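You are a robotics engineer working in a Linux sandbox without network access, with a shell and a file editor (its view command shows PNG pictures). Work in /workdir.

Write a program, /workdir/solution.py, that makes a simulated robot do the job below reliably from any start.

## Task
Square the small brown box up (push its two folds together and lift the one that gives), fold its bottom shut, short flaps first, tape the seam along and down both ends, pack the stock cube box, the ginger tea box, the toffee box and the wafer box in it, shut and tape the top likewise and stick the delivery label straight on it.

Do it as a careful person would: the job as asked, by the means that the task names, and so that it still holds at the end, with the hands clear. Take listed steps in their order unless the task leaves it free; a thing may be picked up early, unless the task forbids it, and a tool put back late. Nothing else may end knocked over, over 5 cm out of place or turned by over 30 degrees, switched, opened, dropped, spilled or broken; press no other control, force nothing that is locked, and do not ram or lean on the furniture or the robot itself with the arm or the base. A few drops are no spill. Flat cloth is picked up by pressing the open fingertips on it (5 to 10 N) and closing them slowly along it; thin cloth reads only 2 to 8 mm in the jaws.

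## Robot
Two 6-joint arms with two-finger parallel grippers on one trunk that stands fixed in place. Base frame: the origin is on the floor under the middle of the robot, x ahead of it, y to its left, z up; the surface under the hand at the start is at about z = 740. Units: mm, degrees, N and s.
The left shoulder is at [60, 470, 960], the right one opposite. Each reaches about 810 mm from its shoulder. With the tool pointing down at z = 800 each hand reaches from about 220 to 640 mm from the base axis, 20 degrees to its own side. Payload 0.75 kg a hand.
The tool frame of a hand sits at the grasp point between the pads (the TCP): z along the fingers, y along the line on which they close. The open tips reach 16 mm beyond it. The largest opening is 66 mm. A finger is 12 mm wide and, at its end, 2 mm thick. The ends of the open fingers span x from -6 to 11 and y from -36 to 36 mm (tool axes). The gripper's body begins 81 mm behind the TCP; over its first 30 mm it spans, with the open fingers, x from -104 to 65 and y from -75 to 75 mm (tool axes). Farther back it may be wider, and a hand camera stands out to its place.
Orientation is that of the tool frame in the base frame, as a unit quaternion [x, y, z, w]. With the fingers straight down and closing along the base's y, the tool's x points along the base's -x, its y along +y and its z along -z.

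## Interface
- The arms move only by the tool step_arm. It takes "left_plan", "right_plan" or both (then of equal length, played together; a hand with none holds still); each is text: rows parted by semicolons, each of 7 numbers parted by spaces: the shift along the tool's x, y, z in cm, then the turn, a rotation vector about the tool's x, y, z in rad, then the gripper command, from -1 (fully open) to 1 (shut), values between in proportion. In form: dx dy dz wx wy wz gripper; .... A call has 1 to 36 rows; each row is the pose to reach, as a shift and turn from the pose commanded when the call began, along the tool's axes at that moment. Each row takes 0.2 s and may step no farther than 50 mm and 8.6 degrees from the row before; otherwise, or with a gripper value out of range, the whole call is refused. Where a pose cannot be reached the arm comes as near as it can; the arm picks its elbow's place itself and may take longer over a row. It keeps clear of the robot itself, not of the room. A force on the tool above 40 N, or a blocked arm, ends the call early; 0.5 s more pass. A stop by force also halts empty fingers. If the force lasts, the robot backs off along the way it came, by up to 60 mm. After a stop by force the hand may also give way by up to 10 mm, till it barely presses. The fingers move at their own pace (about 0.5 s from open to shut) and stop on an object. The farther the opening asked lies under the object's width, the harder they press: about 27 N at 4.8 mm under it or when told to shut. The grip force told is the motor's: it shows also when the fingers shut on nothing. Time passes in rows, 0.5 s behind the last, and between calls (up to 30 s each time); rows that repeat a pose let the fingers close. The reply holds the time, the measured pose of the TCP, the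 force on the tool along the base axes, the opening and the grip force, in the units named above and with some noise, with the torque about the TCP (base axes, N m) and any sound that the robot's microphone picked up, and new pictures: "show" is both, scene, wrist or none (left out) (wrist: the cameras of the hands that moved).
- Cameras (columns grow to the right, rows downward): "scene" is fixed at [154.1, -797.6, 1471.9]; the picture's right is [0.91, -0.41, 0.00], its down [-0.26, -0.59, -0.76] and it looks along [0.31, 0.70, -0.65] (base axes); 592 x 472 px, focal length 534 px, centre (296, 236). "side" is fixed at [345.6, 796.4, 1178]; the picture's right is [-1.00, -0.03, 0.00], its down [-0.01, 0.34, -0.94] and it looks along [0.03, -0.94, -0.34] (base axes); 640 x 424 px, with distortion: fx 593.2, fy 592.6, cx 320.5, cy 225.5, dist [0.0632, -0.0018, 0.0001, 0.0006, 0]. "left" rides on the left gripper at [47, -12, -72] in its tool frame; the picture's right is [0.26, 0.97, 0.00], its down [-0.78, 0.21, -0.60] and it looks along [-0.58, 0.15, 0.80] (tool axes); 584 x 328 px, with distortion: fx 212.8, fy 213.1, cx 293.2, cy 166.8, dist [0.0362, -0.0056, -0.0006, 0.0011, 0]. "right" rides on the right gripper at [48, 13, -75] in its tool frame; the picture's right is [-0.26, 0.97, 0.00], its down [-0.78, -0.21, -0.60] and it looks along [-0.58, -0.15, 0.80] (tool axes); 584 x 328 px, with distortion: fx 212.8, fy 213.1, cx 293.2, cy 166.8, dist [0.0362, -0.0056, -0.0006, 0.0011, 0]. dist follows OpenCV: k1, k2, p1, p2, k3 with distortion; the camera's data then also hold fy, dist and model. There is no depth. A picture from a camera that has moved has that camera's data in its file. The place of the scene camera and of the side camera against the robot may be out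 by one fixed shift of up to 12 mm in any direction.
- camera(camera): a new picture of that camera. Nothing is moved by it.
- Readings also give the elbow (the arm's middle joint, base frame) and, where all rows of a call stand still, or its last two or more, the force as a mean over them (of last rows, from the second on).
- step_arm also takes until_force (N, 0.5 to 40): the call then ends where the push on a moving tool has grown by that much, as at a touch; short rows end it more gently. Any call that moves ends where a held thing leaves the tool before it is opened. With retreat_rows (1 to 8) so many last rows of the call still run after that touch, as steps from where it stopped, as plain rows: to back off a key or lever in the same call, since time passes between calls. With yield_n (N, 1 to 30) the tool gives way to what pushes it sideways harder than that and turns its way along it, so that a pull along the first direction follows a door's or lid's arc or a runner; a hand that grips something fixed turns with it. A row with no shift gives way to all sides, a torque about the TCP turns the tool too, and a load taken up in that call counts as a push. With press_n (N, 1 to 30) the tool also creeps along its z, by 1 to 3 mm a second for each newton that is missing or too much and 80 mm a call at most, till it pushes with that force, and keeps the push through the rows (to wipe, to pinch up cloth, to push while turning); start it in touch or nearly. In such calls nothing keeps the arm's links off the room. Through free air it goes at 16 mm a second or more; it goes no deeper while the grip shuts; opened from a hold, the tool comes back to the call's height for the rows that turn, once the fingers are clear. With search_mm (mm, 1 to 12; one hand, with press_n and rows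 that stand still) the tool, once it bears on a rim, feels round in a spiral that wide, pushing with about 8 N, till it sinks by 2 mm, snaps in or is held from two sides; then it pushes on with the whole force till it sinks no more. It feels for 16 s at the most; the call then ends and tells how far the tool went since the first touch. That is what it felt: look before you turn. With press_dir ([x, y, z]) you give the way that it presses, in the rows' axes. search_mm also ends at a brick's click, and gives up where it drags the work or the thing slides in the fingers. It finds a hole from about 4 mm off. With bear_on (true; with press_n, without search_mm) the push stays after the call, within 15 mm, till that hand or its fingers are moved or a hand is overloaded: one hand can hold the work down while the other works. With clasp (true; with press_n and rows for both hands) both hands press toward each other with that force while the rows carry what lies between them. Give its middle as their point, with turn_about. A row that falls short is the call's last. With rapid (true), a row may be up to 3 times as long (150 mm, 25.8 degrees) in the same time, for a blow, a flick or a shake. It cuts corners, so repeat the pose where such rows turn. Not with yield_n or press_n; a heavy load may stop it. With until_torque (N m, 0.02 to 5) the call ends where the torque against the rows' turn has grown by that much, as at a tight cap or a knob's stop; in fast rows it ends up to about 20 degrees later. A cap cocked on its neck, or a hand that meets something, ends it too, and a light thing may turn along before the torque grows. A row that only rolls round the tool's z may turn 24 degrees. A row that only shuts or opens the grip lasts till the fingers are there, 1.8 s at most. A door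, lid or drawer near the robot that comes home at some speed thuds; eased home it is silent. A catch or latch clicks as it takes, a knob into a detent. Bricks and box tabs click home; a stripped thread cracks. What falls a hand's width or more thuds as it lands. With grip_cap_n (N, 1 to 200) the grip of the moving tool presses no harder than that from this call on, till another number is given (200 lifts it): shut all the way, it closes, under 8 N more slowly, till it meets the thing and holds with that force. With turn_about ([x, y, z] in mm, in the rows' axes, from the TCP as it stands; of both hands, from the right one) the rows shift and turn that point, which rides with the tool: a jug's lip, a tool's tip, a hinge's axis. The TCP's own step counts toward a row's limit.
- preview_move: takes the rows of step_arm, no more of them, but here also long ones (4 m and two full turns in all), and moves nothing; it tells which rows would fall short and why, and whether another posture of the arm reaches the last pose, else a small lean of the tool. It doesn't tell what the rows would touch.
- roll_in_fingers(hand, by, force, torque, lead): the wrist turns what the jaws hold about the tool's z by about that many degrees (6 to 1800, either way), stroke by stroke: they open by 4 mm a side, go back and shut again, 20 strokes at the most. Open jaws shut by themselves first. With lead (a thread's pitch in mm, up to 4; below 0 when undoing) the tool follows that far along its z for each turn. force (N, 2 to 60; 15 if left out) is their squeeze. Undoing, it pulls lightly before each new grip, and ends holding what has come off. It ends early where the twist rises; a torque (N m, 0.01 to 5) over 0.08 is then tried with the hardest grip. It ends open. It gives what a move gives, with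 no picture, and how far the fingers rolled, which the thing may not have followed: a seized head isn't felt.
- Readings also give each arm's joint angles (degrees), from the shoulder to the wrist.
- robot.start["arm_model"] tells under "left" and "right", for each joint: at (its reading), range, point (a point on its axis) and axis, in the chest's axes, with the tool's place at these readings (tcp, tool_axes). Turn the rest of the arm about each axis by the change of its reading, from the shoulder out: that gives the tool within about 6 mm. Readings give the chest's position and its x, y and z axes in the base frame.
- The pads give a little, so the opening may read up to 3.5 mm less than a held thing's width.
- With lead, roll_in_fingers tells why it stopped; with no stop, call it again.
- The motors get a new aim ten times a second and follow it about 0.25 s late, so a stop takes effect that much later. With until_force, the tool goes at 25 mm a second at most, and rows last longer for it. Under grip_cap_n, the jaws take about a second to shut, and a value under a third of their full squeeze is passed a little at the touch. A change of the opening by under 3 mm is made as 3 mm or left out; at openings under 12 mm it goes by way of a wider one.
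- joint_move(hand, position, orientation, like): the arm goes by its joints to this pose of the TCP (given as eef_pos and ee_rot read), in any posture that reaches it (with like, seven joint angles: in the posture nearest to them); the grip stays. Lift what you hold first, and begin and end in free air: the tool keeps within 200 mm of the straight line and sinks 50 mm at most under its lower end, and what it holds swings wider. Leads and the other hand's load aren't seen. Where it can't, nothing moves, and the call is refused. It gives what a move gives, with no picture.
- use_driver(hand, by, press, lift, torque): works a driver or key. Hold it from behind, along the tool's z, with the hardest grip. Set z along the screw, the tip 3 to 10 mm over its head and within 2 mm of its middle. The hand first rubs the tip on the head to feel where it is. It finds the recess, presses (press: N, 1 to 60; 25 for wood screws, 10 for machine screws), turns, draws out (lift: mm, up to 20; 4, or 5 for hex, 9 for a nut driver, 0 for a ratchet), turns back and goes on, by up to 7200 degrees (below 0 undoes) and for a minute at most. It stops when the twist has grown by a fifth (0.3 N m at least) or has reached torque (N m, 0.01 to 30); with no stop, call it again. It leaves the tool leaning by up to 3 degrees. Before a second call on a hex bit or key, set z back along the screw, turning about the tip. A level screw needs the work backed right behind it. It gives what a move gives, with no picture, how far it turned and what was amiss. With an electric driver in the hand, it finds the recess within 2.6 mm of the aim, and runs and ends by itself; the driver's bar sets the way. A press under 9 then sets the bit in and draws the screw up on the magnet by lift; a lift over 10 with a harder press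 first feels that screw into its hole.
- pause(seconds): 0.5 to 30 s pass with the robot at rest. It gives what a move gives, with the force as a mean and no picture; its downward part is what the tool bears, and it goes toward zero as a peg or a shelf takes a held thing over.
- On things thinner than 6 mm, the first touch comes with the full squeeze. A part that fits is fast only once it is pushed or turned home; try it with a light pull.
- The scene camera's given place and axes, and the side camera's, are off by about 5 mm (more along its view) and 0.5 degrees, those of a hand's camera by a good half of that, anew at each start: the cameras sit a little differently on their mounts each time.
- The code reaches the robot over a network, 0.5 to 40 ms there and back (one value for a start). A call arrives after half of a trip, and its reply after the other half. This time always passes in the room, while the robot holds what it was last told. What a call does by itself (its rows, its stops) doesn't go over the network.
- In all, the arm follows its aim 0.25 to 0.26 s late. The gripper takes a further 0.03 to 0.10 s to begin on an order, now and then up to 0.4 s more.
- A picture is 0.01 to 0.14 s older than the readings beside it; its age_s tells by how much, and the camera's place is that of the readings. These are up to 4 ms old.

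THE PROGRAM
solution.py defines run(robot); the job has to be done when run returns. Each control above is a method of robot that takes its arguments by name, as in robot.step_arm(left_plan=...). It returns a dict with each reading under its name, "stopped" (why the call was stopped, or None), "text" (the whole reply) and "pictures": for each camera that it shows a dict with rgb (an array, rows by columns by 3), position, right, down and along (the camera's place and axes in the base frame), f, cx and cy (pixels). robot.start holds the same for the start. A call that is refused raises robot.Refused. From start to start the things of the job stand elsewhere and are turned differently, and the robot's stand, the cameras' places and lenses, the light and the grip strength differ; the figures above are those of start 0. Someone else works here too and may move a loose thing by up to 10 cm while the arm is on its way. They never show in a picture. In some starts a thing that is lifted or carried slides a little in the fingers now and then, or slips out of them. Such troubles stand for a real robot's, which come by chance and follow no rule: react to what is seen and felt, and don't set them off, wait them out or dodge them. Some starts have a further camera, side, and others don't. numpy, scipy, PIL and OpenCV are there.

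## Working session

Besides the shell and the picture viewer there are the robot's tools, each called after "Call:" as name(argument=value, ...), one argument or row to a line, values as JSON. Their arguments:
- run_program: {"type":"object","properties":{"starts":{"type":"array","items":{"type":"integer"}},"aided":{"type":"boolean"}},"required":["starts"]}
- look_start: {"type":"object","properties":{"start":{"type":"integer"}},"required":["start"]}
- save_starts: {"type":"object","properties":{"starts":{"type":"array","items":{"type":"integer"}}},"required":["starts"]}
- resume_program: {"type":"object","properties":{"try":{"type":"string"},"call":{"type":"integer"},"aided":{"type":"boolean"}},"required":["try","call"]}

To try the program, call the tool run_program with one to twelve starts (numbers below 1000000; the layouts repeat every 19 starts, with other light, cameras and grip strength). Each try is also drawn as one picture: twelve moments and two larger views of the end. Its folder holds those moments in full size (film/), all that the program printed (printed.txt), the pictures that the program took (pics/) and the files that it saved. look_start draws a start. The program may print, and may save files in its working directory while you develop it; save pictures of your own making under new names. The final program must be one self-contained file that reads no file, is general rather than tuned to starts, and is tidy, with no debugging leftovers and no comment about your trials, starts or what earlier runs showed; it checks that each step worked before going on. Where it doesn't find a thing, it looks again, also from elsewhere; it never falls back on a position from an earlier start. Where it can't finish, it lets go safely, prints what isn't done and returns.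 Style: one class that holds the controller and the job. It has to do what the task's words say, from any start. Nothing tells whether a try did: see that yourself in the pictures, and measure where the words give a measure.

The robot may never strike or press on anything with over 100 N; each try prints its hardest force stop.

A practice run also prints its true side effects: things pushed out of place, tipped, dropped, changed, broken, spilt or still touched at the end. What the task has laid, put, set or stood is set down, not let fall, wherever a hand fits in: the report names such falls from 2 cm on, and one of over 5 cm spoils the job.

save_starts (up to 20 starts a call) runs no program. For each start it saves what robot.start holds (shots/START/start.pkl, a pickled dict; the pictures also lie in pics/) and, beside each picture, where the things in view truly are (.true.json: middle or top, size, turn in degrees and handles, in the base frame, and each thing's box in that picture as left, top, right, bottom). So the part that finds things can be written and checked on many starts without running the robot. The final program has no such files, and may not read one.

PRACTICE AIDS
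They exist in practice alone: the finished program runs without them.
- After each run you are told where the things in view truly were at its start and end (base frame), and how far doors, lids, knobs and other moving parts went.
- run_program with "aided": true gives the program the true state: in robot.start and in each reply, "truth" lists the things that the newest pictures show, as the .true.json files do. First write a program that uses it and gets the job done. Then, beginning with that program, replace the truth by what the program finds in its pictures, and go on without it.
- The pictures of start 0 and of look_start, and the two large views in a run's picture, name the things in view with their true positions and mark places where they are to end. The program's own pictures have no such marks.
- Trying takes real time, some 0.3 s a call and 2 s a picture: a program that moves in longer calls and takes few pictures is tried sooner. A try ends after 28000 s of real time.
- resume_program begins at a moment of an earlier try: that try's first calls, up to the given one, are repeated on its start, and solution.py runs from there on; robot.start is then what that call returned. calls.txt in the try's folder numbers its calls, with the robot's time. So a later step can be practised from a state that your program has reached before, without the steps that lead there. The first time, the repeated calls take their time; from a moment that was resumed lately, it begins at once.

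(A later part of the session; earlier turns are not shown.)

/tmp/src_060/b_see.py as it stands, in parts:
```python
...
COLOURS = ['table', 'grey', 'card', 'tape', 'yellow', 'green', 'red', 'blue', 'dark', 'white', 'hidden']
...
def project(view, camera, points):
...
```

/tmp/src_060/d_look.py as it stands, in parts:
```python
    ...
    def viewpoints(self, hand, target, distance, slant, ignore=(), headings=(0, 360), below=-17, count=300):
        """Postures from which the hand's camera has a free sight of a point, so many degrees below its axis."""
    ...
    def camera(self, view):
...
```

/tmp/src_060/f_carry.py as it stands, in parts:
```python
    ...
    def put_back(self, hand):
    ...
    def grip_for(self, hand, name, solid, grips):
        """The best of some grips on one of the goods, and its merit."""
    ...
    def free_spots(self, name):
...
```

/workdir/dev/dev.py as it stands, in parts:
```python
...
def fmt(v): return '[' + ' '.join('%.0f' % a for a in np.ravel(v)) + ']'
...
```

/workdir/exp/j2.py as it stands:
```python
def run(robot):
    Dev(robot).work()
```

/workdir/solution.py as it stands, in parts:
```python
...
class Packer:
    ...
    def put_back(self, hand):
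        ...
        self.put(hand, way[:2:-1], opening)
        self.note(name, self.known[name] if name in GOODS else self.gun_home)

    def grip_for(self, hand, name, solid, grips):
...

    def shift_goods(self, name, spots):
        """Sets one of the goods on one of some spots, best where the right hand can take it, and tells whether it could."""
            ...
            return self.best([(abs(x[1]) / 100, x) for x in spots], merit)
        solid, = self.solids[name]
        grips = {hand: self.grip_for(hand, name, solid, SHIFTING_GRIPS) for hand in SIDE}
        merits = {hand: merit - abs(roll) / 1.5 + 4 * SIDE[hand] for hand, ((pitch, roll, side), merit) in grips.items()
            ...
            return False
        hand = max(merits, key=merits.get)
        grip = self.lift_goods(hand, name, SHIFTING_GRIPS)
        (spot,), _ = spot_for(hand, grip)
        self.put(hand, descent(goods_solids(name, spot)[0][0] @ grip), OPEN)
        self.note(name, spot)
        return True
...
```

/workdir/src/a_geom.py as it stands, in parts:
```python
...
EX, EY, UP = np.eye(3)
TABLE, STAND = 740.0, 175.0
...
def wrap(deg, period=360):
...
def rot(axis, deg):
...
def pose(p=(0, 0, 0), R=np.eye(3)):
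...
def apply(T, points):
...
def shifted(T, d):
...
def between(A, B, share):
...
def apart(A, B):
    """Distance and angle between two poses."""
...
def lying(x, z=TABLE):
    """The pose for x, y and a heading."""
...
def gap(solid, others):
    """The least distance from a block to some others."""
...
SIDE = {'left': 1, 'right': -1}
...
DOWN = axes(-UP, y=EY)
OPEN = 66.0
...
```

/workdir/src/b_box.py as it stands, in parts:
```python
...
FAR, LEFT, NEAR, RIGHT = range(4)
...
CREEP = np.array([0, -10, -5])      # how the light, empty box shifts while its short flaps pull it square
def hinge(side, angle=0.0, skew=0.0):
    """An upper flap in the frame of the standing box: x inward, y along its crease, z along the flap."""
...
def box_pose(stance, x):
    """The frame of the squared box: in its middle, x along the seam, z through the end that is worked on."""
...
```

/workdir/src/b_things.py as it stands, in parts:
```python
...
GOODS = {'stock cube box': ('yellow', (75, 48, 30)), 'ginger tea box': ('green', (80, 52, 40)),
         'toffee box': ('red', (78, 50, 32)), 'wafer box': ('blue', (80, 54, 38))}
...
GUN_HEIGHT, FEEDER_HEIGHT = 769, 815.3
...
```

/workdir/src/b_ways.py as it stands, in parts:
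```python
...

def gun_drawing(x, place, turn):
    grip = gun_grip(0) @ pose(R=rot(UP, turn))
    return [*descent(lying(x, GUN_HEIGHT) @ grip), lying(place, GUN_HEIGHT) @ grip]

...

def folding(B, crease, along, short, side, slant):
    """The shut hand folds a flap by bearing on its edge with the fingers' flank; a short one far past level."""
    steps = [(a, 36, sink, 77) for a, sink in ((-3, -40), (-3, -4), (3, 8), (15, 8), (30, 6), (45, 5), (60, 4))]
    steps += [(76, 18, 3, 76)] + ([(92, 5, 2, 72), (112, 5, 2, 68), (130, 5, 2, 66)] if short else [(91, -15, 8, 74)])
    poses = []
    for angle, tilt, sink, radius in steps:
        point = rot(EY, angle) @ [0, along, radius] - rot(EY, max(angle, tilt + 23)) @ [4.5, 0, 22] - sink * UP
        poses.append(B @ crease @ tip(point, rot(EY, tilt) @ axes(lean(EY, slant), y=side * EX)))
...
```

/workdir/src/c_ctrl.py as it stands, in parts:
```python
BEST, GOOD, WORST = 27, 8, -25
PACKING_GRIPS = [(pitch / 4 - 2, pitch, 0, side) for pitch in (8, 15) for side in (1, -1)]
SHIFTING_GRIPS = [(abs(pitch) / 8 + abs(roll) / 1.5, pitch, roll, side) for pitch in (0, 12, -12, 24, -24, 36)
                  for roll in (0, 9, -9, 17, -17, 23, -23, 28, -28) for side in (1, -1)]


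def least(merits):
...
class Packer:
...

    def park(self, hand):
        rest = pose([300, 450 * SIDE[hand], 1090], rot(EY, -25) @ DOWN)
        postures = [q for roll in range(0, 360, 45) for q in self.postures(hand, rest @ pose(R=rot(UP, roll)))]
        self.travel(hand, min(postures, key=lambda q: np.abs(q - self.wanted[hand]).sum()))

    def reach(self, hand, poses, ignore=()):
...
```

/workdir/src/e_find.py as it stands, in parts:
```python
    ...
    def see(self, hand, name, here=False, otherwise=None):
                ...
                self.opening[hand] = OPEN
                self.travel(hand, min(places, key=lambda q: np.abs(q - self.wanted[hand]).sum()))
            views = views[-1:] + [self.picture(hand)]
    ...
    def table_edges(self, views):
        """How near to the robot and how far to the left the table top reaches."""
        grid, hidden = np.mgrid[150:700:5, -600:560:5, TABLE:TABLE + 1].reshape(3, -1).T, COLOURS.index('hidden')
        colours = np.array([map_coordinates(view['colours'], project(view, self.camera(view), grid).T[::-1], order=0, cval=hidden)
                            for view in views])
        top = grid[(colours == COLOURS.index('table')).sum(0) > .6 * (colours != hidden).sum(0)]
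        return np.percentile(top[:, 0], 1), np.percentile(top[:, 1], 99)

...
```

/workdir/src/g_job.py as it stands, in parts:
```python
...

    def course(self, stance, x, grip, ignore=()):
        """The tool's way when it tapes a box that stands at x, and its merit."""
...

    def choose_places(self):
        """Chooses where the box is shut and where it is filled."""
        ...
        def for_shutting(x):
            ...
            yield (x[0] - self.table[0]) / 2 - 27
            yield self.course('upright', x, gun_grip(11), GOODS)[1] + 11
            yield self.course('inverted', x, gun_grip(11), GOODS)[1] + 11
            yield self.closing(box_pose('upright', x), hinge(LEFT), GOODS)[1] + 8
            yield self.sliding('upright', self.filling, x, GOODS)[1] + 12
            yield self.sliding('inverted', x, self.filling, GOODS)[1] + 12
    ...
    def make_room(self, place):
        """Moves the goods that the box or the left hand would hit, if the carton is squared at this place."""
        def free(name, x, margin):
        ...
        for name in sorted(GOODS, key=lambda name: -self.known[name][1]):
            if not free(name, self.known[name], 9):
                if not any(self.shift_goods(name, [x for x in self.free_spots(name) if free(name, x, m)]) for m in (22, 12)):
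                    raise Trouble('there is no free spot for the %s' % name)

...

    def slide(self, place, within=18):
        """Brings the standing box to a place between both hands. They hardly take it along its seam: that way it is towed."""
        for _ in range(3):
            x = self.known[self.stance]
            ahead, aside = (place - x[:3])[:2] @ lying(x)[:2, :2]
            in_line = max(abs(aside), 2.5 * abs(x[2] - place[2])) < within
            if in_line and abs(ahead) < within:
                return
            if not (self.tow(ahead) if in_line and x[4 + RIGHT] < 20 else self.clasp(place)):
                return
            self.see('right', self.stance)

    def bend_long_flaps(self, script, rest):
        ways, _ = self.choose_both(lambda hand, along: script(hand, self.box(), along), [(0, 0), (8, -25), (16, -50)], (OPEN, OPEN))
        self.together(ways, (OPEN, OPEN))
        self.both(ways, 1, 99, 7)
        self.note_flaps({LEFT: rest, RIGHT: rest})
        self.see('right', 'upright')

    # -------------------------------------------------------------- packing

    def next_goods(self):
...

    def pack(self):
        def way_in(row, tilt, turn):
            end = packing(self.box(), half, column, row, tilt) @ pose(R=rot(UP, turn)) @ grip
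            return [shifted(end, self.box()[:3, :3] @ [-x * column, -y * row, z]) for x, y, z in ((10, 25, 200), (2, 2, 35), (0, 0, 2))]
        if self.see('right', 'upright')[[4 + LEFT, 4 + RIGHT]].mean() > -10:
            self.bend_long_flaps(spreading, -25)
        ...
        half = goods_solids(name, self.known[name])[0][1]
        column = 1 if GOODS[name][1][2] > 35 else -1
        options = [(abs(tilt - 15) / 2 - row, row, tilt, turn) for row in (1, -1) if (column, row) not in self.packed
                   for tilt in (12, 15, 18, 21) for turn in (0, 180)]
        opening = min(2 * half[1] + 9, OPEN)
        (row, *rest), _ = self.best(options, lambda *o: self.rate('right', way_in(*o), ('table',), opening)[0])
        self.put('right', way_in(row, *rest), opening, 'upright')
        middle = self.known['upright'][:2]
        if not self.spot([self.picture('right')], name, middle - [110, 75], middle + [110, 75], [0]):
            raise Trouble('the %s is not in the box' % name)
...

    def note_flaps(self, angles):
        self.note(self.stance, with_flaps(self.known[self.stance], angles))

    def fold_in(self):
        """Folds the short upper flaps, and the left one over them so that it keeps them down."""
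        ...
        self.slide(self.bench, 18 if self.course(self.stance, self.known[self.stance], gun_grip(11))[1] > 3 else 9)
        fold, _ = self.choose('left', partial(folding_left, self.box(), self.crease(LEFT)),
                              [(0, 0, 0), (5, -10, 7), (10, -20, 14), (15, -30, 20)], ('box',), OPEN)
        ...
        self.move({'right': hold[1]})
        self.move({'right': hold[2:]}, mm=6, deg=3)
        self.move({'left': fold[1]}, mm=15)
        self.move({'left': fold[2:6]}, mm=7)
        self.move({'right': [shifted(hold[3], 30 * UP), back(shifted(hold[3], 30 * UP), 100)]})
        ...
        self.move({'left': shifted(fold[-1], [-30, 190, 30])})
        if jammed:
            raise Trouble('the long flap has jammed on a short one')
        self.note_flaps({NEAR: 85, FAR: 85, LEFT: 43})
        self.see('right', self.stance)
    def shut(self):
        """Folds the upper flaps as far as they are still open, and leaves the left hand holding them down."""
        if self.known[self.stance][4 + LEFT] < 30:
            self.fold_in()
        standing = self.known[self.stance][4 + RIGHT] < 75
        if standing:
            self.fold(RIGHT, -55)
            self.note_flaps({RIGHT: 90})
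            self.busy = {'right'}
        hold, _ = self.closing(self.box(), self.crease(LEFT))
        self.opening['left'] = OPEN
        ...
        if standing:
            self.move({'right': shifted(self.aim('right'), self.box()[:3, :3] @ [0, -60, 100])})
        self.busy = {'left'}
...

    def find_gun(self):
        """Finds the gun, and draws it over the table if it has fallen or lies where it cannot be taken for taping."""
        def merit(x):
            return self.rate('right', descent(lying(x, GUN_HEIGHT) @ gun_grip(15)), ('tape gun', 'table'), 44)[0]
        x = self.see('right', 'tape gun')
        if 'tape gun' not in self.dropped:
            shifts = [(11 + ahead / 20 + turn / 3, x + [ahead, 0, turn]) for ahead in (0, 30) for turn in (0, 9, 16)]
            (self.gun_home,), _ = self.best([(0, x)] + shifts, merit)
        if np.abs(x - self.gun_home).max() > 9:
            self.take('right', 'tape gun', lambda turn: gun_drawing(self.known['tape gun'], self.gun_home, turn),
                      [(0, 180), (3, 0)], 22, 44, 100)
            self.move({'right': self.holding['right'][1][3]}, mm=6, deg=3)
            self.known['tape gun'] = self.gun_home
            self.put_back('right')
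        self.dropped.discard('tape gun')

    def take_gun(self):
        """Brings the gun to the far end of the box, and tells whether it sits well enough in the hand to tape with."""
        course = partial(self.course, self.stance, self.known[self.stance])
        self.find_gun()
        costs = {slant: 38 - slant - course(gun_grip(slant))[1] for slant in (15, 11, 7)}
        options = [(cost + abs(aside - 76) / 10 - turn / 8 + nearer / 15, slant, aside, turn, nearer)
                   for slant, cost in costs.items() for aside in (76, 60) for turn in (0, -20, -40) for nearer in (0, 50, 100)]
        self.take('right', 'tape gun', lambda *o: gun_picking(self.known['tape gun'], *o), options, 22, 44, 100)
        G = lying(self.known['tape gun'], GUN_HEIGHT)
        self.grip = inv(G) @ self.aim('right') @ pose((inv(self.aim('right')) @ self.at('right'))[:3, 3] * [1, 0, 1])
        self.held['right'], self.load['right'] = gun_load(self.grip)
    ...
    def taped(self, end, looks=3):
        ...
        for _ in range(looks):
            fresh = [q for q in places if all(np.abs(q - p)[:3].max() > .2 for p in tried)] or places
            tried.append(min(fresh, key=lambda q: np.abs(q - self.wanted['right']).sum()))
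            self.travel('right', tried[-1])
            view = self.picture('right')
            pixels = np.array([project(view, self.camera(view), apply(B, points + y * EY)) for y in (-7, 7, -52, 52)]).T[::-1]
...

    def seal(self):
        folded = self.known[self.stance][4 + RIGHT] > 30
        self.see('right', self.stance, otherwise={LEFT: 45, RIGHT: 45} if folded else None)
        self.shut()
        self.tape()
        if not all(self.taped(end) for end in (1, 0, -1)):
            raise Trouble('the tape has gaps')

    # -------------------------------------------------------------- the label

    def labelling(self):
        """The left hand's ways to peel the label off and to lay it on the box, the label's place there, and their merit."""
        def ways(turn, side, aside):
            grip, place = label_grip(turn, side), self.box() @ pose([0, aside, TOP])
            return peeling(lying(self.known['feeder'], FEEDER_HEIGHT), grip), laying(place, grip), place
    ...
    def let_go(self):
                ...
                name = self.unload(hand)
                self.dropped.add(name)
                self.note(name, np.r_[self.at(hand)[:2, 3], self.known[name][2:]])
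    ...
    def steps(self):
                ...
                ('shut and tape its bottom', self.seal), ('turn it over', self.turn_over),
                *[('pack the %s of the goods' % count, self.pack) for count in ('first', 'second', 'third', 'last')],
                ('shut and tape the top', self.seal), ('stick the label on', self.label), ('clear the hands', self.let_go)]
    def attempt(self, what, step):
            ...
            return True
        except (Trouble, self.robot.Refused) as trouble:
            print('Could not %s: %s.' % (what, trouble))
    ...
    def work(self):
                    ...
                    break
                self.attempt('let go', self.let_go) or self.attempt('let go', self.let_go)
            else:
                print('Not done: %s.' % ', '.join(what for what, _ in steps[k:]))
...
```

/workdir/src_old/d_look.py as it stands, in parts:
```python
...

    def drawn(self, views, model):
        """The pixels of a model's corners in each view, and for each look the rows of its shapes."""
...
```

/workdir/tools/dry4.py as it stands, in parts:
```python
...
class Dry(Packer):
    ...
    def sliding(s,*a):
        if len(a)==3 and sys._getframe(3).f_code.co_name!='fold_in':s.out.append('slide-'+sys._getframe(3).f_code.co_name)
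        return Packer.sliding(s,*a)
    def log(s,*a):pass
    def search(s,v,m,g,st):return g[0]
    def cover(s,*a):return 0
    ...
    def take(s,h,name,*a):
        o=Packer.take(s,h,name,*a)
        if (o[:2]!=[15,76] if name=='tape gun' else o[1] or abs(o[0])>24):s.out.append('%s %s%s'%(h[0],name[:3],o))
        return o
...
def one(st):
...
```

View /workdir/view/a.png

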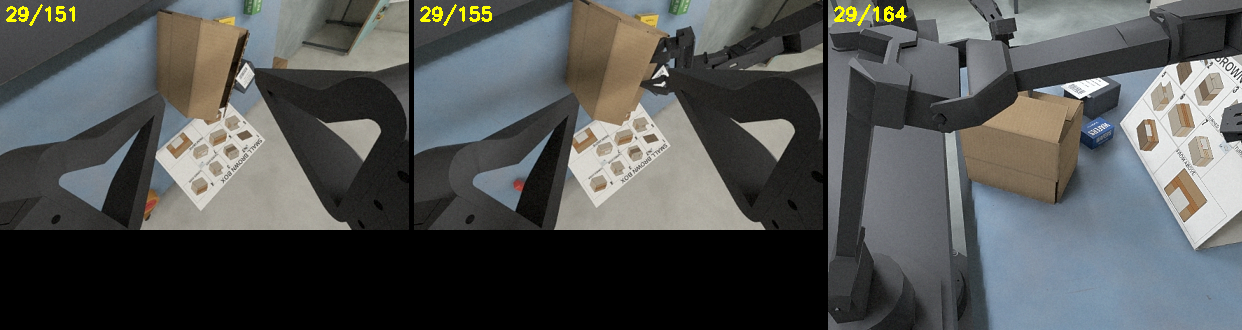

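```bash
cd /workdir
python3 - <<'E'
exec(open('tools/ed.py').read())
edit('src/b_ways.py',[
('''def gun_drawing(x, place, turn):
    grip = gun_grip(0) @ pose(R=rot(UP, turn))
''','''def gun_drawing(x, place, along, slant, turn):
    grip = shifted(gun_grip(slant), -along * EX) @ pose(R=rot(UP, turn))
'''),
('def folding(B, crease, along, short, side, slant):','def folding(B, crease, short, side, slant, pitch):'),
('steps = [(a, 36, sink, 77)','steps = [(a, pitch, sink, 77)'),
('[(76, 18, 3, 76)]','[(76, pitch / 2, 3, 76)]'),
('rot(EY, angle) @ [0, along, radius] - rot','rot(EY, angle) @ [0, 0 if short else -55, radius] - rot'),
])
edit('src/c_ctrl.py',[
('''    def park(self, hand):
        rest = pose([300, 450 * SIDE[hand], 1090], rot(EY, -25) @ DOWN)
        postures = [q for roll in range(0, 360, 45) for q in self.postures(hand, rest @ pose(R=rot(UP, roll)))]
        self.travel(hand, min(postures, key=lambda q: np.abs(q - self.wanted[hand]).sum()))
''','''    def go_to_any(self, hand, postures, plain=0):
        """Travels to the nearest of some postures; plain is how much it counts that the forearm is not rolled."""
        self.travel(hand, min(postures, key=lambda q: np.abs(q - self.wanted[hand]).sum() + plain * abs(q[3])))

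    def park(self, hand):
        rest = pose([300, 450 * SIDE[hand], 1090], rot(EY, -25) @ DOWN)
        self.go_to_any(hand, [q for roll in range(0, 360, 45) for q in self.postures(hand, rest @ pose(R=rot(UP, roll)))])
''')])
edit('src/d_look.py',[('''    def drawn(self, views, model):''','''    def shows(self, view, points, colours):
        """For each of some points, whether a view has one of these colours there."""
        pixels = project(view, self.camera(view), points).T[::-1]
        found = map_coordinates(view['colours'], pixels, order=0, cval=COLOURS.index('hidden'))
        return np.isin(found, [COLOURS.index(colour) for colour in colours.split()])

    def drawn(self, views, model):''')])
edit('src/e_find.py',[
("self.travel(hand, min(places, key=lambda q: np.abs(q - self.wanted[hand]).sum()))","self.go_to_any(hand, places, 4 * (name in STANCES))"),
('''        grid, hidden = np.mgrid[150:700:5, -600:560:5, TABLE:TABLE + 1].reshape(3, -1).T, COLOURS.index('hidden')
        colours = np.array([map_coordinates(view['colours'], project(view, self.camera(view), grid).T[::-1], order=0, cval=hidden)
                            for view in views])
        top = grid[(colours == COLOURS.index('table')).sum(0) > .6 * (colours != hidden).sum(0)]
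''','''        grid = np.mgrid[150:700:5, -600:560:5, TABLE:TABLE + 1].reshape(3, -1).T
        top = grid[sum(self.shows(view, grid, 'table') - .6 * ~self.shows(view, grid, 'hidden') for view in views) > 0]
''')])
edit('src/f_carry.py',[
('''        self.note(name, self.known[name] if name in GOODS else self.gun_home)
''','''        self.note(name, self.known[name])

    def draw(self, hand, name, script, options, *grasp):
        """Draws a thing over the table, to a place that comes first in each of a script's options."""
        place, *_ = self.take(hand, name, script, options, *grasp)
        self.move({hand: self.holding[hand][1][3]}, mm=6, deg=3)
        self.known[name] = place
        self.put_back(hand)
        self.see(hand, name, here=True)
'''),
('''    def shift_goods(self, name, spots):''','''    def draw_goods(self, hand, name, grip):
        """Draws one of the goods that a hand can only grip askew, too weakly to lift it, to where it can be gripped well."""
        def script(x, *grip):
            return goods_picking(self.solids[name][0], *grip)[:3] + goods_picking(goods_solids(name, x)[0], *grip)[2:3]

        def merits(x):
            solid, = goods_solids(name, x)
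            yield 3 * gap(solid, self.obstacles((name,))) - 30
            yield self.rate(hand, script(x, *grip), (name, 'table'), OPEN)[0] + 15
            yield self.grip_for(hand, name, solid, [grip for grip in SHIFTING_GRIPS if not grip[2]])[1]
        shifts = [(math.hypot(x, y) / 20 + abs(turn) / 12, self.known[name] + [x, y, turn, 0])
                  for x in (0, -40, -80, 40) for y in (0, -40, 40) for turn in range(-75, 76, 25)]
        (place,), _ = self.best(shifts, lambda x: least(merits(x)))
        self.draw(hand, name, script, [(cost, place, *grip) for cost, *grip in SHIFTING_GRIPS], 2 * self.solids[name][0][1][1], OPEN, 6)

    def shift_goods(self, name, spots, draws=2):'''),
('''        hand = max(merits, key=merits.get)
''','''        hand = max(merits, key=merits.get)
        if draws and abs(grips[hand][0][1]) > 12:
            self.draw_goods(hand, name, grips[hand][0])
            return self.shift_goods(name, spots, draws - 1)
''')])
G='src/g_job.py'
between(G,'    def slide(self, place','    def bend_long_flaps','''    def slide(self, place, within=18):
        """Brings the standing box to a place between both hands, which have to turn farther than it does.

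        They hardly take it along its seam: that way it is towed, as long as a long flap stands.
        """
        slack = 0
        for _ in range(5):
            x = self.known[self.stance]
            ahead, aside = (place - x[:3])[:2] @ lying(x)[:2, :2] * [x[4 + RIGHT] < 20, 1]
            across = max(abs(aside), 2.5 * abs(x[2] - place[2]))
            if max(abs(ahead), across) < within:
                return
            aim = place + [0, 0, slack * np.clip((place[2] - x[2]) / 3, -1, 1)]
            if abs(ahead) > across and self.tow(ahead):
                self.see('right', self.stance)
            elif self.clasp(aim):
                slack = min(abs(aim[2] - self.see('right', self.stance)[2]), 14)
            else:
                return

''')
between(G,"        middle = self.known['upright'][:2]\n","    def note_flaps",'''        self.note(name, [*self.at('right')[:2, 3], *self.known[name][2:]])
        if not len(self.in_box(name)):
            self.dropped[name] = 'right'
            raise Trouble('the %s is not in the box' % name)
        self.packed[column, row] = name
        del self.solids[name]

    def in_box(self, name):
        """The points in the box at which the right hand's camera sees one of the goods. In the shade, blue is as dull as the table."""
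        grid = np.mgrid[-95:96:10, -55:56:10, -12:-11].reshape(3, -1).T
        found = grid[self.shows(self.picture('right'), apply(self.box(), grid), GOODS[name][0].replace('blue', 'blue table'))]
        return found if len(found) > 6 else found[:0]

    def find_fallen_goods(self):
        for name in set(self.dropped) & set(GOODS):
            inside = []
            if self.stance == 'upright':
                self.go_to_any('right', self.viewpoints('right', self.box()[:3, 3], (250, 330), (0, 12), ('box', name), below=0))
                inside = self.in_box(name)
            if len(inside):
                free = [place for place in itertools.product((1, -1), repeat=2) if place not in self.packed]
                self.packed[max(free, key=inside.mean(0)[:2].dot)] = name
                del self.solids[name]
            else:
                self.see(self.dropped[name], name)
            del self.dropped[name]

    # -------------------------------------------------------------- shutting and taping

    def fold(self, flap):
        way, _ = self.folding_right(self.stance, self.known[self.stance], flap, self.known[self.stance][3])
        self.opening['right'] = 0
        self.reach('right', way, ('box',))
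        self.move({'right': way[1]}, mm=15)
        self.move({'right': way[2:]}, mm=7)
        return way

''')
between(G,'    def fold_in(self):','''        fold, _ = self.choose('left', partial(folding_left''','''    def fold_short_flaps(self):
        """Folds each short flap past level. If it pushes the box away instead, it is folded again after the other."""
        lowest = self.known[self.stance][[4 + LEFT, 4 + RIGHT]].min()
        if lowest < -12:
            self.bend_long_flaps(partial(raising, start=lowest), 5)
        for flap in (NEAR, FAR, NEAR, FAR):
            if self.known[self.stance][4 + flap] < 52:
                self.slide(self.bench - CREEP * (self.known[self.stance][3] > 7), 24)
                before, way = self.box(), self.fold(flap)
                self.move({'right': [way[-3], shifted(way[-3], 100 * UP)]})
                self.note_flaps({flap: 68})
                self.see('right', self.stance, otherwise={flap: 10})
                if apart(before, self.box())[0] > 26:
                    self.note_flaps({flap: 20})
        if self.known[self.stance][[4 + NEAR, 4 + FAR]].min() < 45:
            raise Trouble('the short flaps do not stay folded')

    def line_up(self, within):
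        """Slides the box to where it is shut, the more exactly the worse the arms get at it where it stands."""
        merit = least(self.sealing(self.stance, self.known[self.stance]))
        self.slide(self.bench, within if merit > 3 else 15 if merit > -10 else 9)

    def fold_in(self):
        """Folds the short upper flaps, and the left one over them so that it keeps them down."""
        self.fold_short_flaps()
        self.line_up(22)
'''),
edit(G,[
('''        self.move({'right': hold[2:]}, mm=6, deg=3)
''','''        self.move({'right': hold[2:]}, mm=6, deg=3)
        self.move({'right': shifted(hold[3], -np.clip(2 + 1.5 * self.pressing('right', -UP), 2, 11) * UP)}, mm=3)
'''),
('''        if jammed:
            raise''','''        if jammed:
            self.note_flaps({NEAR: 50, FAR: 50} if self.setbacks % 2 else {})
            raise'''),
('''        """Folds the upper flaps as far as they are still open, and leaves the left hand holding them down."""
        if self.known[self.stance][4 + LEFT] < 30:
            self.fold_in()
        standing = self.known[self.stance][4 + RIGHT] < 75
        if standing:
            self.fold(RIGHT, -55)
            self.note_flaps({RIGHT: 90})
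            self.busy = {'right'}
''','''        """Folds the upper flaps, and leaves the left hand holding them down."""
        if self.known[self.stance][[4 + NEAR, 4 + FAR]].mean() < 76 or self.known[self.stance][4 + LEFT] < 20:
            self.fold_in()
        self.line_up(40)
        self.fold(RIGHT)
        self.note_flaps({RIGHT: 90})
        self.busy = {'right'}
'''),
('''        if standing:
            self.move({'right': shifted(self.aim('right'), self.box()''','''        self.move({'right': shifted(self.aim('right'), self.box()'''),
('''    def course(self, stance''','''    def folding_right(self, stance, x, flap, skew=0, ignore=()):
        script = partial(folding, box_pose(stance, x), hinge(flap, 0, skew), flap in (NEAR, FAR))
        options = [(abs(slant) / 2 + 36 - pitch, side, slant, pitch)
                   for side in (1, -1) for slant in (0, 8, -8, 16, -16) for pitch in (36, 30, 24)]
        return self.choose('right', script, options, ('box', *ignore), 0)

    def course(self, stance'''),
('''    def choose_places(self):''','''    def sealing(self, stance, x, ignore=()):
        """The merits of the ways that tape a box at x, hold its long flaps and fold the right one."""
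        yield self.course(stance, x, gun_grip(11), ignore)[1]
        yield self.closing(box_pose(stance, x), hinge(LEFT), ignore)[1] - 3
        yield self.folding_right(stance, x, RIGHT, 0, ignore)[1]

    def choose_places(self):'''),
('''            yield self.course('upright', x, gun_grip(11), GOODS)[1] + 11
            yield self.course('inverted', x, gun_grip(11), GOODS)[1] + 11
            yield self.closing(box_pose('upright', x), hinge(LEFT), GOODS)[1] + 8
''','''            yield from (merit + 11 for stance in ('upright', 'inverted') for merit in self.sealing(stance, x, GOODS))
'''),
('''    def pack(self):
        def way_in(row, tilt, turn):''','''    def pack(self, count):
        """Packs one more of the goods, unless there are so many in the box."""
        def way_in(column, row, tilt, turn):'''),
('''        if self.see('right', 'upright')[[4 + LEFT, 4 + RIGHT]].mean() > -10:''','''        if len(self.packed) >= count:
            return
        if self.see('right', 'upright')[[4 + LEFT, 4 + RIGHT]].mean() > -10:'''),
('''        column = 1 if GOODS[name][1][2] > 35 else -1
        options = [(abs(tilt - 15) / 2 - row, row, tilt, turn) for row in (1, -1) if (column, row) not in self.packed
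                   for tilt in (12, 15, 18, 21) for turn in (0, 180)]''','''        options = [(abs(tilt - 15) / 2 - row + 40 * (column * (GOODS[name][1][2] - 35) < 0), column, row, tilt, turn)
                   for column, row in itertools.product((1, -1), repeat=2) if (column, row) not in self.packed
                   for tilt in (12, 15, 18, 21) for turn in (0, 180)]'''),
("(row, *rest), _ = self.best(options, lambda *o: self.rate('right', way_in","(column, row, *rest), _ = self.best(options, lambda *o: self.rate('right', way_in"),
("way_in(row, *rest), opening","way_in(column, row, *rest), opening"),
('''            fresh = [q for q in places if all(np.abs(q - p)[:3].max() > .2 for p in tried)] or places
            tried.append(min(fresh, key=lambda q: np.abs(q - self.wanted['right']).sum()))
            self.travel('right', tried[-1])
''','''            self.go_to_any('right', [q for q in places if all(np.abs(q - p)[:3].max() > .2 for p in tried)] or places)
            tried.append(self.wanted['right'])
'''),
('''*[('pack the %s of the goods' % count, self.pack) for count in ('first', 'second', 'third', 'last')],''',
 '''*[('pack %d of the goods' % count, partial(self.pack, count)) for count in (1, 2, 3, 4)],'''),
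("self.dropped.add(name)","self.dropped[name] = hand"),
("except (Trouble, self.robot.Refused) as trouble:","except Exception as trouble:"),
('''                self.attempt('let go', self.let_go) or self.attempt('let go', self.let_go)
''','''                for remedy in (('let go', self.let_go), ('find what has fallen', self.find_fallen_goods)):
                    self.attempt(*remedy) or self.attempt(*remedy)
'''),
])
between(G,'    def find_gun(self):','    def take_gun','''    def find_gun(self):
        """Finds the gun, and draws it over the table if it has fallen or lies where it cannot be taken for taping."""
        def merit(x):
            return self.rate('right', descent(lying(x, GUN_HEIGHT) @ gun_grip(15)), ('tape gun', 'table'), 44)[0]

        def room(x):
            return min(gap(solid, self.obstacles(('tape gun', 'shoulders'))) for solid in gun_solids(x)[2:])
        x = self.see('right', 'tape gun')
        if self.gun_home is None or 'tape gun' not in self.dropped and np.abs(x - self.gun_home).max() > 35:
            shifts = [(11 + ahead / 20 + turn / 3, x + [ahead, 0, turn]) for ahead in (0, 30) for turn in (0, 9, 16)]
            (self.gun_home,), _ = self.best([(0, x)] + shifts, merit)
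        for _ in range(6):
            x = self.known['tape gun']
            away = np.r_[self.gun_home[:2] - x[:2], wrap(self.gun_home[2] - x[2], 360)]
            if np.abs(away / [2, 2, 1]).max() < (8 if merit(x) > 0 else 3):
                break
            self.dropped['tape gun'] = 'right'
            steps = [(10 * (2 - far - turn), away * [far, far, turn]) for far in (1, .5, 0) for turn in (1, .6, .3, 0)]
            steps = [(cost - min(0, *map(room, x + np.outer([.3, .6, 1], step))), step) for cost, step in steps
                     if np.abs(step).max() > .25 * np.abs(away).max()]
            options = [(cost + along / 10 + abs(slant) / 6 - turn / 60, x + step, along, slant, turn) for cost, step in steps
                       for along, slant in ((0, 0), (0, 24), (40, -15), (90, -25), (90, 0), (100, 32)) for turn in (180, 0)]
            self.draw('right', 'tape gun', lambda *o: gun_drawing(self.known['tape gun'], *o), options, 22, 44, 100)
        self.dropped.pop('tape gun', None)

''')
between(G,'    def seal(self):','    # -------------------------------------------------------------- the label','''    def seal(self):
        """Shuts and tapes the upper end of the box, unless that is found done."""
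        folded = self.known[self.stance][4 + RIGHT] > 30
        self.see('right', self.stance, otherwise={LEFT: 50, RIGHT: 50} if folded else None)
        if folded:
            if all(map(self.taped, (1, 0, -1))):
                return
            self.note_flaps({LEFT: 50, RIGHT: 50})
        self.shut()
        self.tape()
        if not all(map(self.taped, (1, 0, -1))):
            raise Trouble('the tape has gaps')

''')
E
grep -n -A3 "^def wrap\|^def gap" src/a_geom.py; time python3 tools/dry4.py 2 16 9 6
```

```text
38:def wrap(deg, period=360):
39-    return (deg + period / 2) % period - period / 2
40-
41-
--
123:def gap(solid, others):
124-    """The least distance from a block to some others."""
125-    grid = np.array(list(itertools.product(np.linspace(-1, 1, 9), np.linspace(-1, 1, 7), (-1, 0, 1))))
126-    return min((block_distance(apply(solid[0], grid * solid[1]), other).min() for other in others), default=999)multiprocessing.pool.RemoteTraceback: 
"""
Traceback (most recent call last):
  File "/workdir/tools/dry4.py", line 83, in one
    try: step()
         ~~~~^^
  File "<string>", line 1693, in pack
  File "<string>", line 1702, in in_box
  File "<string>", line 1077, in shows
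  File "<string>", line 303, in project
KeyError: 'focus'
"""

The above exception was the direct cause of the following exception:

Traceback (most recent call last):
  File "/workdir/tools/dry4.py", line 91, in <module>
    for r in P.imap(one,[int(a) for a in sys.argv[1:]] or range(19)):print(r,flush=True)
             ~~~~~~^^^^^^^^^^^^^^^^^^^^^^^^^^^^^^^^^^^^^^^^^^^^^^^^^
KeyError: 'focus'

real	0m16.349s
user	0m31.041s
sys	0m0.147s
```

```bash
cd /workdir && python3 - <<'E'
exec(open('tools/ed.py').read())
edit('tools/dry4.py',[("    def log(s,*a):pass","    def log(s,*a):pass\n    def in_box(s,n):return np.ones((9,3))"),
("if (o[:2]!=[15,76] if name=='tape gun' else o[1] or abs(o[0])>24):s.out.append('%s %s%s'%(h[0],name[:3],o))","if np.ndim(o[0]) or (o[:2]!=[15,76] if name=='tape gun' else o[1] or abs(o[0])>24):s.out.append('%s %s%s'%(h[0],name[:3],fmt(np.hstack(o))))"),
("sys._getframe(3).f_code.co_name!='fold_in'","sys._getframe(3).f_code.co_name!='fold_short_flaps'")])
E
time python3 tools/dry4.py
```

```text
0 t1137 n372 p72 cpu29 | bench [355 -130 -34]; drag 130 [-28 28]->[466 -245 -54]; tof->[463 40]; slide-turn_over
1 t1063 n336 p67 cpu22 | bench [355 -130 -34]; slide-turn_over
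2 t1138 n379 p75 cpu26 | bench [355 -130 -34]; drag -130 [0 100]->[368 -175 -107]; gin->[265 80]; l sto[-12 9 1]; sto->[400 160]; slide-turn_over; plan:1296 r m-4(e3 c1); plan:1296 r m-2(e3 c1); r waf[650 -97 -121 0 -24 28 1]; put:1319 r m2(e4 c1); r waf[36 9 -1]; waf->[265 0]
3 t1086 n349 p69 cpu31 | bench [355 -130 -34]; fill [355 -220 0]; slide-turn_over; l sto[12 -9 -1]
4 t1108 n354 p69 cpu32 | bench [345 -130 -37]; fill [370 -205 0]; slide-turn_over
5 t1132 n366 p71 cpu29 | bench [355 -130 -34]; fill [355 -220 0]; sto->[490 240]; slide-turn_over
6 t1166 n385 p74 cpu29 | bench [355 -130 -37]; drag 130 [100 0]->[374 -252 -92]; sto->[445 160]; tof->[490 280]; slide-turn_over
7 t1118 n367 p71 cpu25 | bench [355 -130 -34]; sto->[355 120]; slide-turn_over
8 t1172 n388 p75 cpu25 | bench [355 -130 -34]; l tof[0 9 1]; tof->[490 280]; sto->[400 120]; slide-turn_over; slide-peel
9 t1096 n350 p69 cpu21 | bench [355 -130 -34]; sto->[288 80]; slide-turn_over
10 t1050 n333 p67 cpu23 | bench [355 -130 -34]; fill [370 -220 0]; slide-turn_over
11 t1137 n368 p73 cpu46 | bench [355 -130 -34]; fill [355 -175 -6]; drag 130 [49 -49]->[391 -209 -91]; gin->[490 320]; r tap[376 -496 12 0 0 180]; slide-turn_over
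12 t1064 n338 p67 cpu23 | bench [355 -130 -34]; fill [370 -220 0]; sto->[265 80]; slide-turn_over
13 t1132 n369 p72 cpu26 | bench [355 -130 -34]; drag -130 [-71 71]->[347 -242 -95]; tof->[490 0]; sto->[400 120]; slide-turn_over
14 t1069 n344 p68 cpu44 | fill [355 -220 -6]; take_gun:1857 r m-1(e19 c28); l tof[24 9 -1]
15 t1128 n370 p72 cpu24 | bench [355 -130 -34]; fill [370 -220 0]; drag -130 [70 0]->[338 -267 -85]; sto->[265 80]; tof->[490 120]; slide-turn_over
16 t1211 n393 p75 cpu62 | bench [385 -130 -34]; fill [400 -235 6]; waf->[383 200]; slide-line_up; slide-turn_over; r sto[493 -87 -34 0 36 28 1]; r sto[36 0 1]; sto->[383 0]; take_gun:1857 r m0(e13 c9)
17 t1141 n369 p72 cpu25 | bench [355 -130 -34]; drag -130 [-71 71]->[373 -147 -111]; tof->[310 240]; sto->[490 280]; slide-turn_over
18 t1062 n336 p67 cpu19 | bench [355 -130 -34]; sto->[283 80]; slide-turn_over
The label lies 0 mm and 0 degrees off its place.
The label lies 0 mm and 0 degrees off its place.
The label lies 0 mm and 0 degrees off its place.
The label lies 0 mm and 0 degrees off its place.
The label lies 0 mm and 0 degrees off its place.
The label lies 0 mm and 0 degrees off its place.
The label lies 0 mm and 0 degrees off its place.
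The label lies 0 mm and 0 degrees off its place.
The label lies 0 mm and 0 degrees off its place.
The label lies 0 mm and 0 degrees off its place.
The label lies 0 mm and 0 degrees off its place.
The label lies 0 mm and 0 degrees off its place.
The label lies 0 mm and 0 degrees off its place.
The label lies 0 mm and 0 degrees off its place.
The label lies 0 mm and 0 degrees off its place.
The label lies 0 mm and 0 degrees off its place.
The label lies 0 mm and 0 degrees off its place.
The label lies 0 mm and 0 degrees off its place.
The label lies 0 mm and 0 degrees off its place.
real	4m54.914s
user	9m31.010s
sys	0m0.903s
```

```bash
cd /workdir && python3 - <<'E'
exec(open('tools/ed.py').read())
edit('src/c_ctrl.py',[("for side in (1, -1)]\n\n\ndef least","for side in (1, -1)]\nLEVEL_GRIPS = [grip for grip in SHIFTING_GRIPS if abs(grip[2]) < 12]\n\n\ndef least")])
edit('src/f_carry.py',[("[grip for grip in SHIFTING_GRIPS if not grip[2]]","LEVEL_GRIPS")])
edit('src/g_job.py',[('''        """Moves the goods that the box or the left hand would hit, if the carton is squared at this place."""''',
'''        """Moves the goods that are hard to grip, or that box or left hand would hit if the carton is squared at this place."""'''),
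('''            if not free(name, self.known[name], 9):
                if not any(self.shift_goods(name, [x for x in self.free_spots(name) if free(name, x, m)]) for m in (22, 12)):
''','''            in_the_way = not free(name, self.known[name], 9)
            if in_the_way or all(self.grip_for(hand, name, self.solids[name][0], LEVEL_GRIPS)[1] < 0 for hand in SIDE):
                moved = any(self.shift_goods(name, [x for x in self.free_spots(name) if free(name, x, m)]) for m in (22, 12))
                if in_the_way and not moved:
''')])
E
time python3 tools/dry4.py 2 16 | grep -v "^The label"; ./mk2.sh exp/j2.py
```

```text
2 t1141 n380 p75 cpu28 | bench [355 -130 -34]; drag -130 [0 100]->[368 -175 -107]; gin->[265 80]; l sto[-12 9 1]; sto->[400 160]; waf->False; slide-turn_over; plan:1297 r m-0(e3 c1); plan:1297 r m1(e3 c1); r waf[610 -57 -96 0 12 28 -1]; plan:1297 r m2(e1 c12); plan:1297 r m3(e1 c12); r waf[36 9 -1]; waf->[265 0]
16 t1232 n397 p75 cpu65 | bench [385 -130 -34]; fill [400 -235 6]; waf->[383 200]; sto->False; slide-line_up; slide-turn_over; r sto[493 -47 -34 0 36 28 1]; l sto[36 0 1]; sto->[338 -40]; take_gun:1860 r m0(e13 c9)
real	1m6.737s
user	1m33.736s
sys	0m0.318s
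```

```bash
cd /workdir && python3 - <<'E'
exec(open('tools/ed.py').read())
between('src/f_carry.py','    def draw_goods','    def shift_goods','''    def draw_goods(self, name):
        """If one of the goods can only be gripped askew, too weakly to lift it, this draws it nearer."""
        def script(x, *grip):
            return goods_picking(self.solids[name][0], *grip)[:3] + goods_picking(goods_solids(name, x)[0], *grip)[2:3]

        def liftable(x):
            return max(self.grip_for(hand, name, goods_solids(name, x)[0], LEVEL_GRIPS)[1] for hand in SIDE)

        def merits(x):
            for share in (1, .5):
                yield 3 * gap(goods_solids(name, start + share * (x - start))[0], self.obstacles((name,))) - 45 * share
            yield self.rate(hand, script(x, *grips[hand][0]), (name, 'table'), OPEN)[0] + 15
            yield liftable(x)
        start, (solid,) = self.known[name], self.solids[name]
        if liftable(start) < 0:
            grips = {hand: self.grip_for(hand, name, solid, SHIFTING_GRIPS) for hand in SIDE}
            hand = max(SIDE, key=lambda h: grips[h][1])
            places = [start + [*shift, 0] for shift in itertools.product(range(-120, 41, 40), range(-40, 81, 40), range(-75, 76, 25))]
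            (place,), _ = self.best([(math.dist(x[:2], (430, 60)) / 20 + abs(x[2] - start[2]) / 15, x) for x in places],
                                    lambda x: least(merits(x)))
            self.draw(hand, name, script, [(cost, place, *grip) for cost, *grip in SHIFTING_GRIPS], 2 * solid[1][1], OPEN, 6)

''')
edit('src/f_carry.py',[("spots, draws=2)","spots)"),('''        if draws and abs(grips[hand][0][1]) > 12:
            self.draw_goods(hand, name, grips[hand][0])
            return self.shift_goods(name, spots, draws - 1)
''',''),('''        solid, = self.solids[name]
        grips =''','''        self.draw_goods(name)
        solid, = self.solids[name]
        grips =''')])
edit('src/g_job.py',[('''            in_the_way = not free(name, self.known[name], 9)
            if in_the_way or all(self.grip_for(hand, name, self.solids[name][0], LEVEL_GRIPS)[1] < 0 for hand in SIDE):
                moved = any(self.shift_goods(name, [x for x in self.free_spots(name) if free(name, x, m)]) for m in (22, 12))
                if in_the_way and not moved:
''','''            self.draw_goods(name)
            if not free(name, self.known[name], 9):
                if not any(self.shift_goods(name, [x for x in self.free_spots(name) if free(name, x, m)]) for m in (22, 12)):
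''')])
E
time python3 tools/dry4.py 2 16 | grep -v "^The label"; ./mk2.sh exp/j2.py
```

```text
2 t1192 n398 p77 cpu27 | bench [355 -130 -34]; drag -130 [0 100]->[368 -175 -107]; gin->[265 80]; l sto[-12 9 1]; sto->[400 160]; r waf[490 -17 -96 0 12 28 -1]; l waf[-24 17 -1]; waf->[490 240]; slide-turn_over
16 t1216 n393 p75 cpu63 | bench [385 -130 -34]; fill [400 -235 6]; waf->[383 200]; r sto[533 33 -9 0 -24 23 -1]; slide-line_up; slide-turn_over; take_gun:1864 r m0(e13 c9)
real	1m4.570s
user	1m31.173s
sys	0m0.255s
```

```bash
cd /workdir && python3 - <<'E'
exec(open('tools/ed.py').read())
edit('src/f_carry.py',[("def draw_goods(self, name):","def draw_goods(self, name, free=lambda x: True):"),
("too weakly to lift it, this draws it nearer.","too weakly to lift it, this draws it nearer, best to a free spot."),
("            yield liftable(x)\n","            yield liftable(x) - 12 * (not free(x))\n")])
edit('src/g_job.py',[("            self.draw_goods(name)\n","            self.draw_goods(name, partial(free, name, margin=18))\n")])
E
time python3 tools/dry4.py 2 16 | grep -v "^The label"; ./mk2.sh exp/j2.py
```

```text
2 t1167 n384 p75 cpu27 | bench [355 -130 -34]; drag -130 [0 100]->[368 -175 -107]; gin->[265 80]; l sto[-12 9 1]; sto->[400 160]; r waf[610 -97 -121 0 12 28 -1]; slide-turn_over
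16 t1216 n393 p75 cpu64 | bench [385 -130 -34]; fill [400 -235 6]; waf->[383 200]; r sto[533 33 -9 0 -24 23 -1]; slide-line_up; slide-turn_over; take_gun:1864 r m0(e13 c9)
real	1m5.218s
user	1m31.913s
sys	0m0.247s
```

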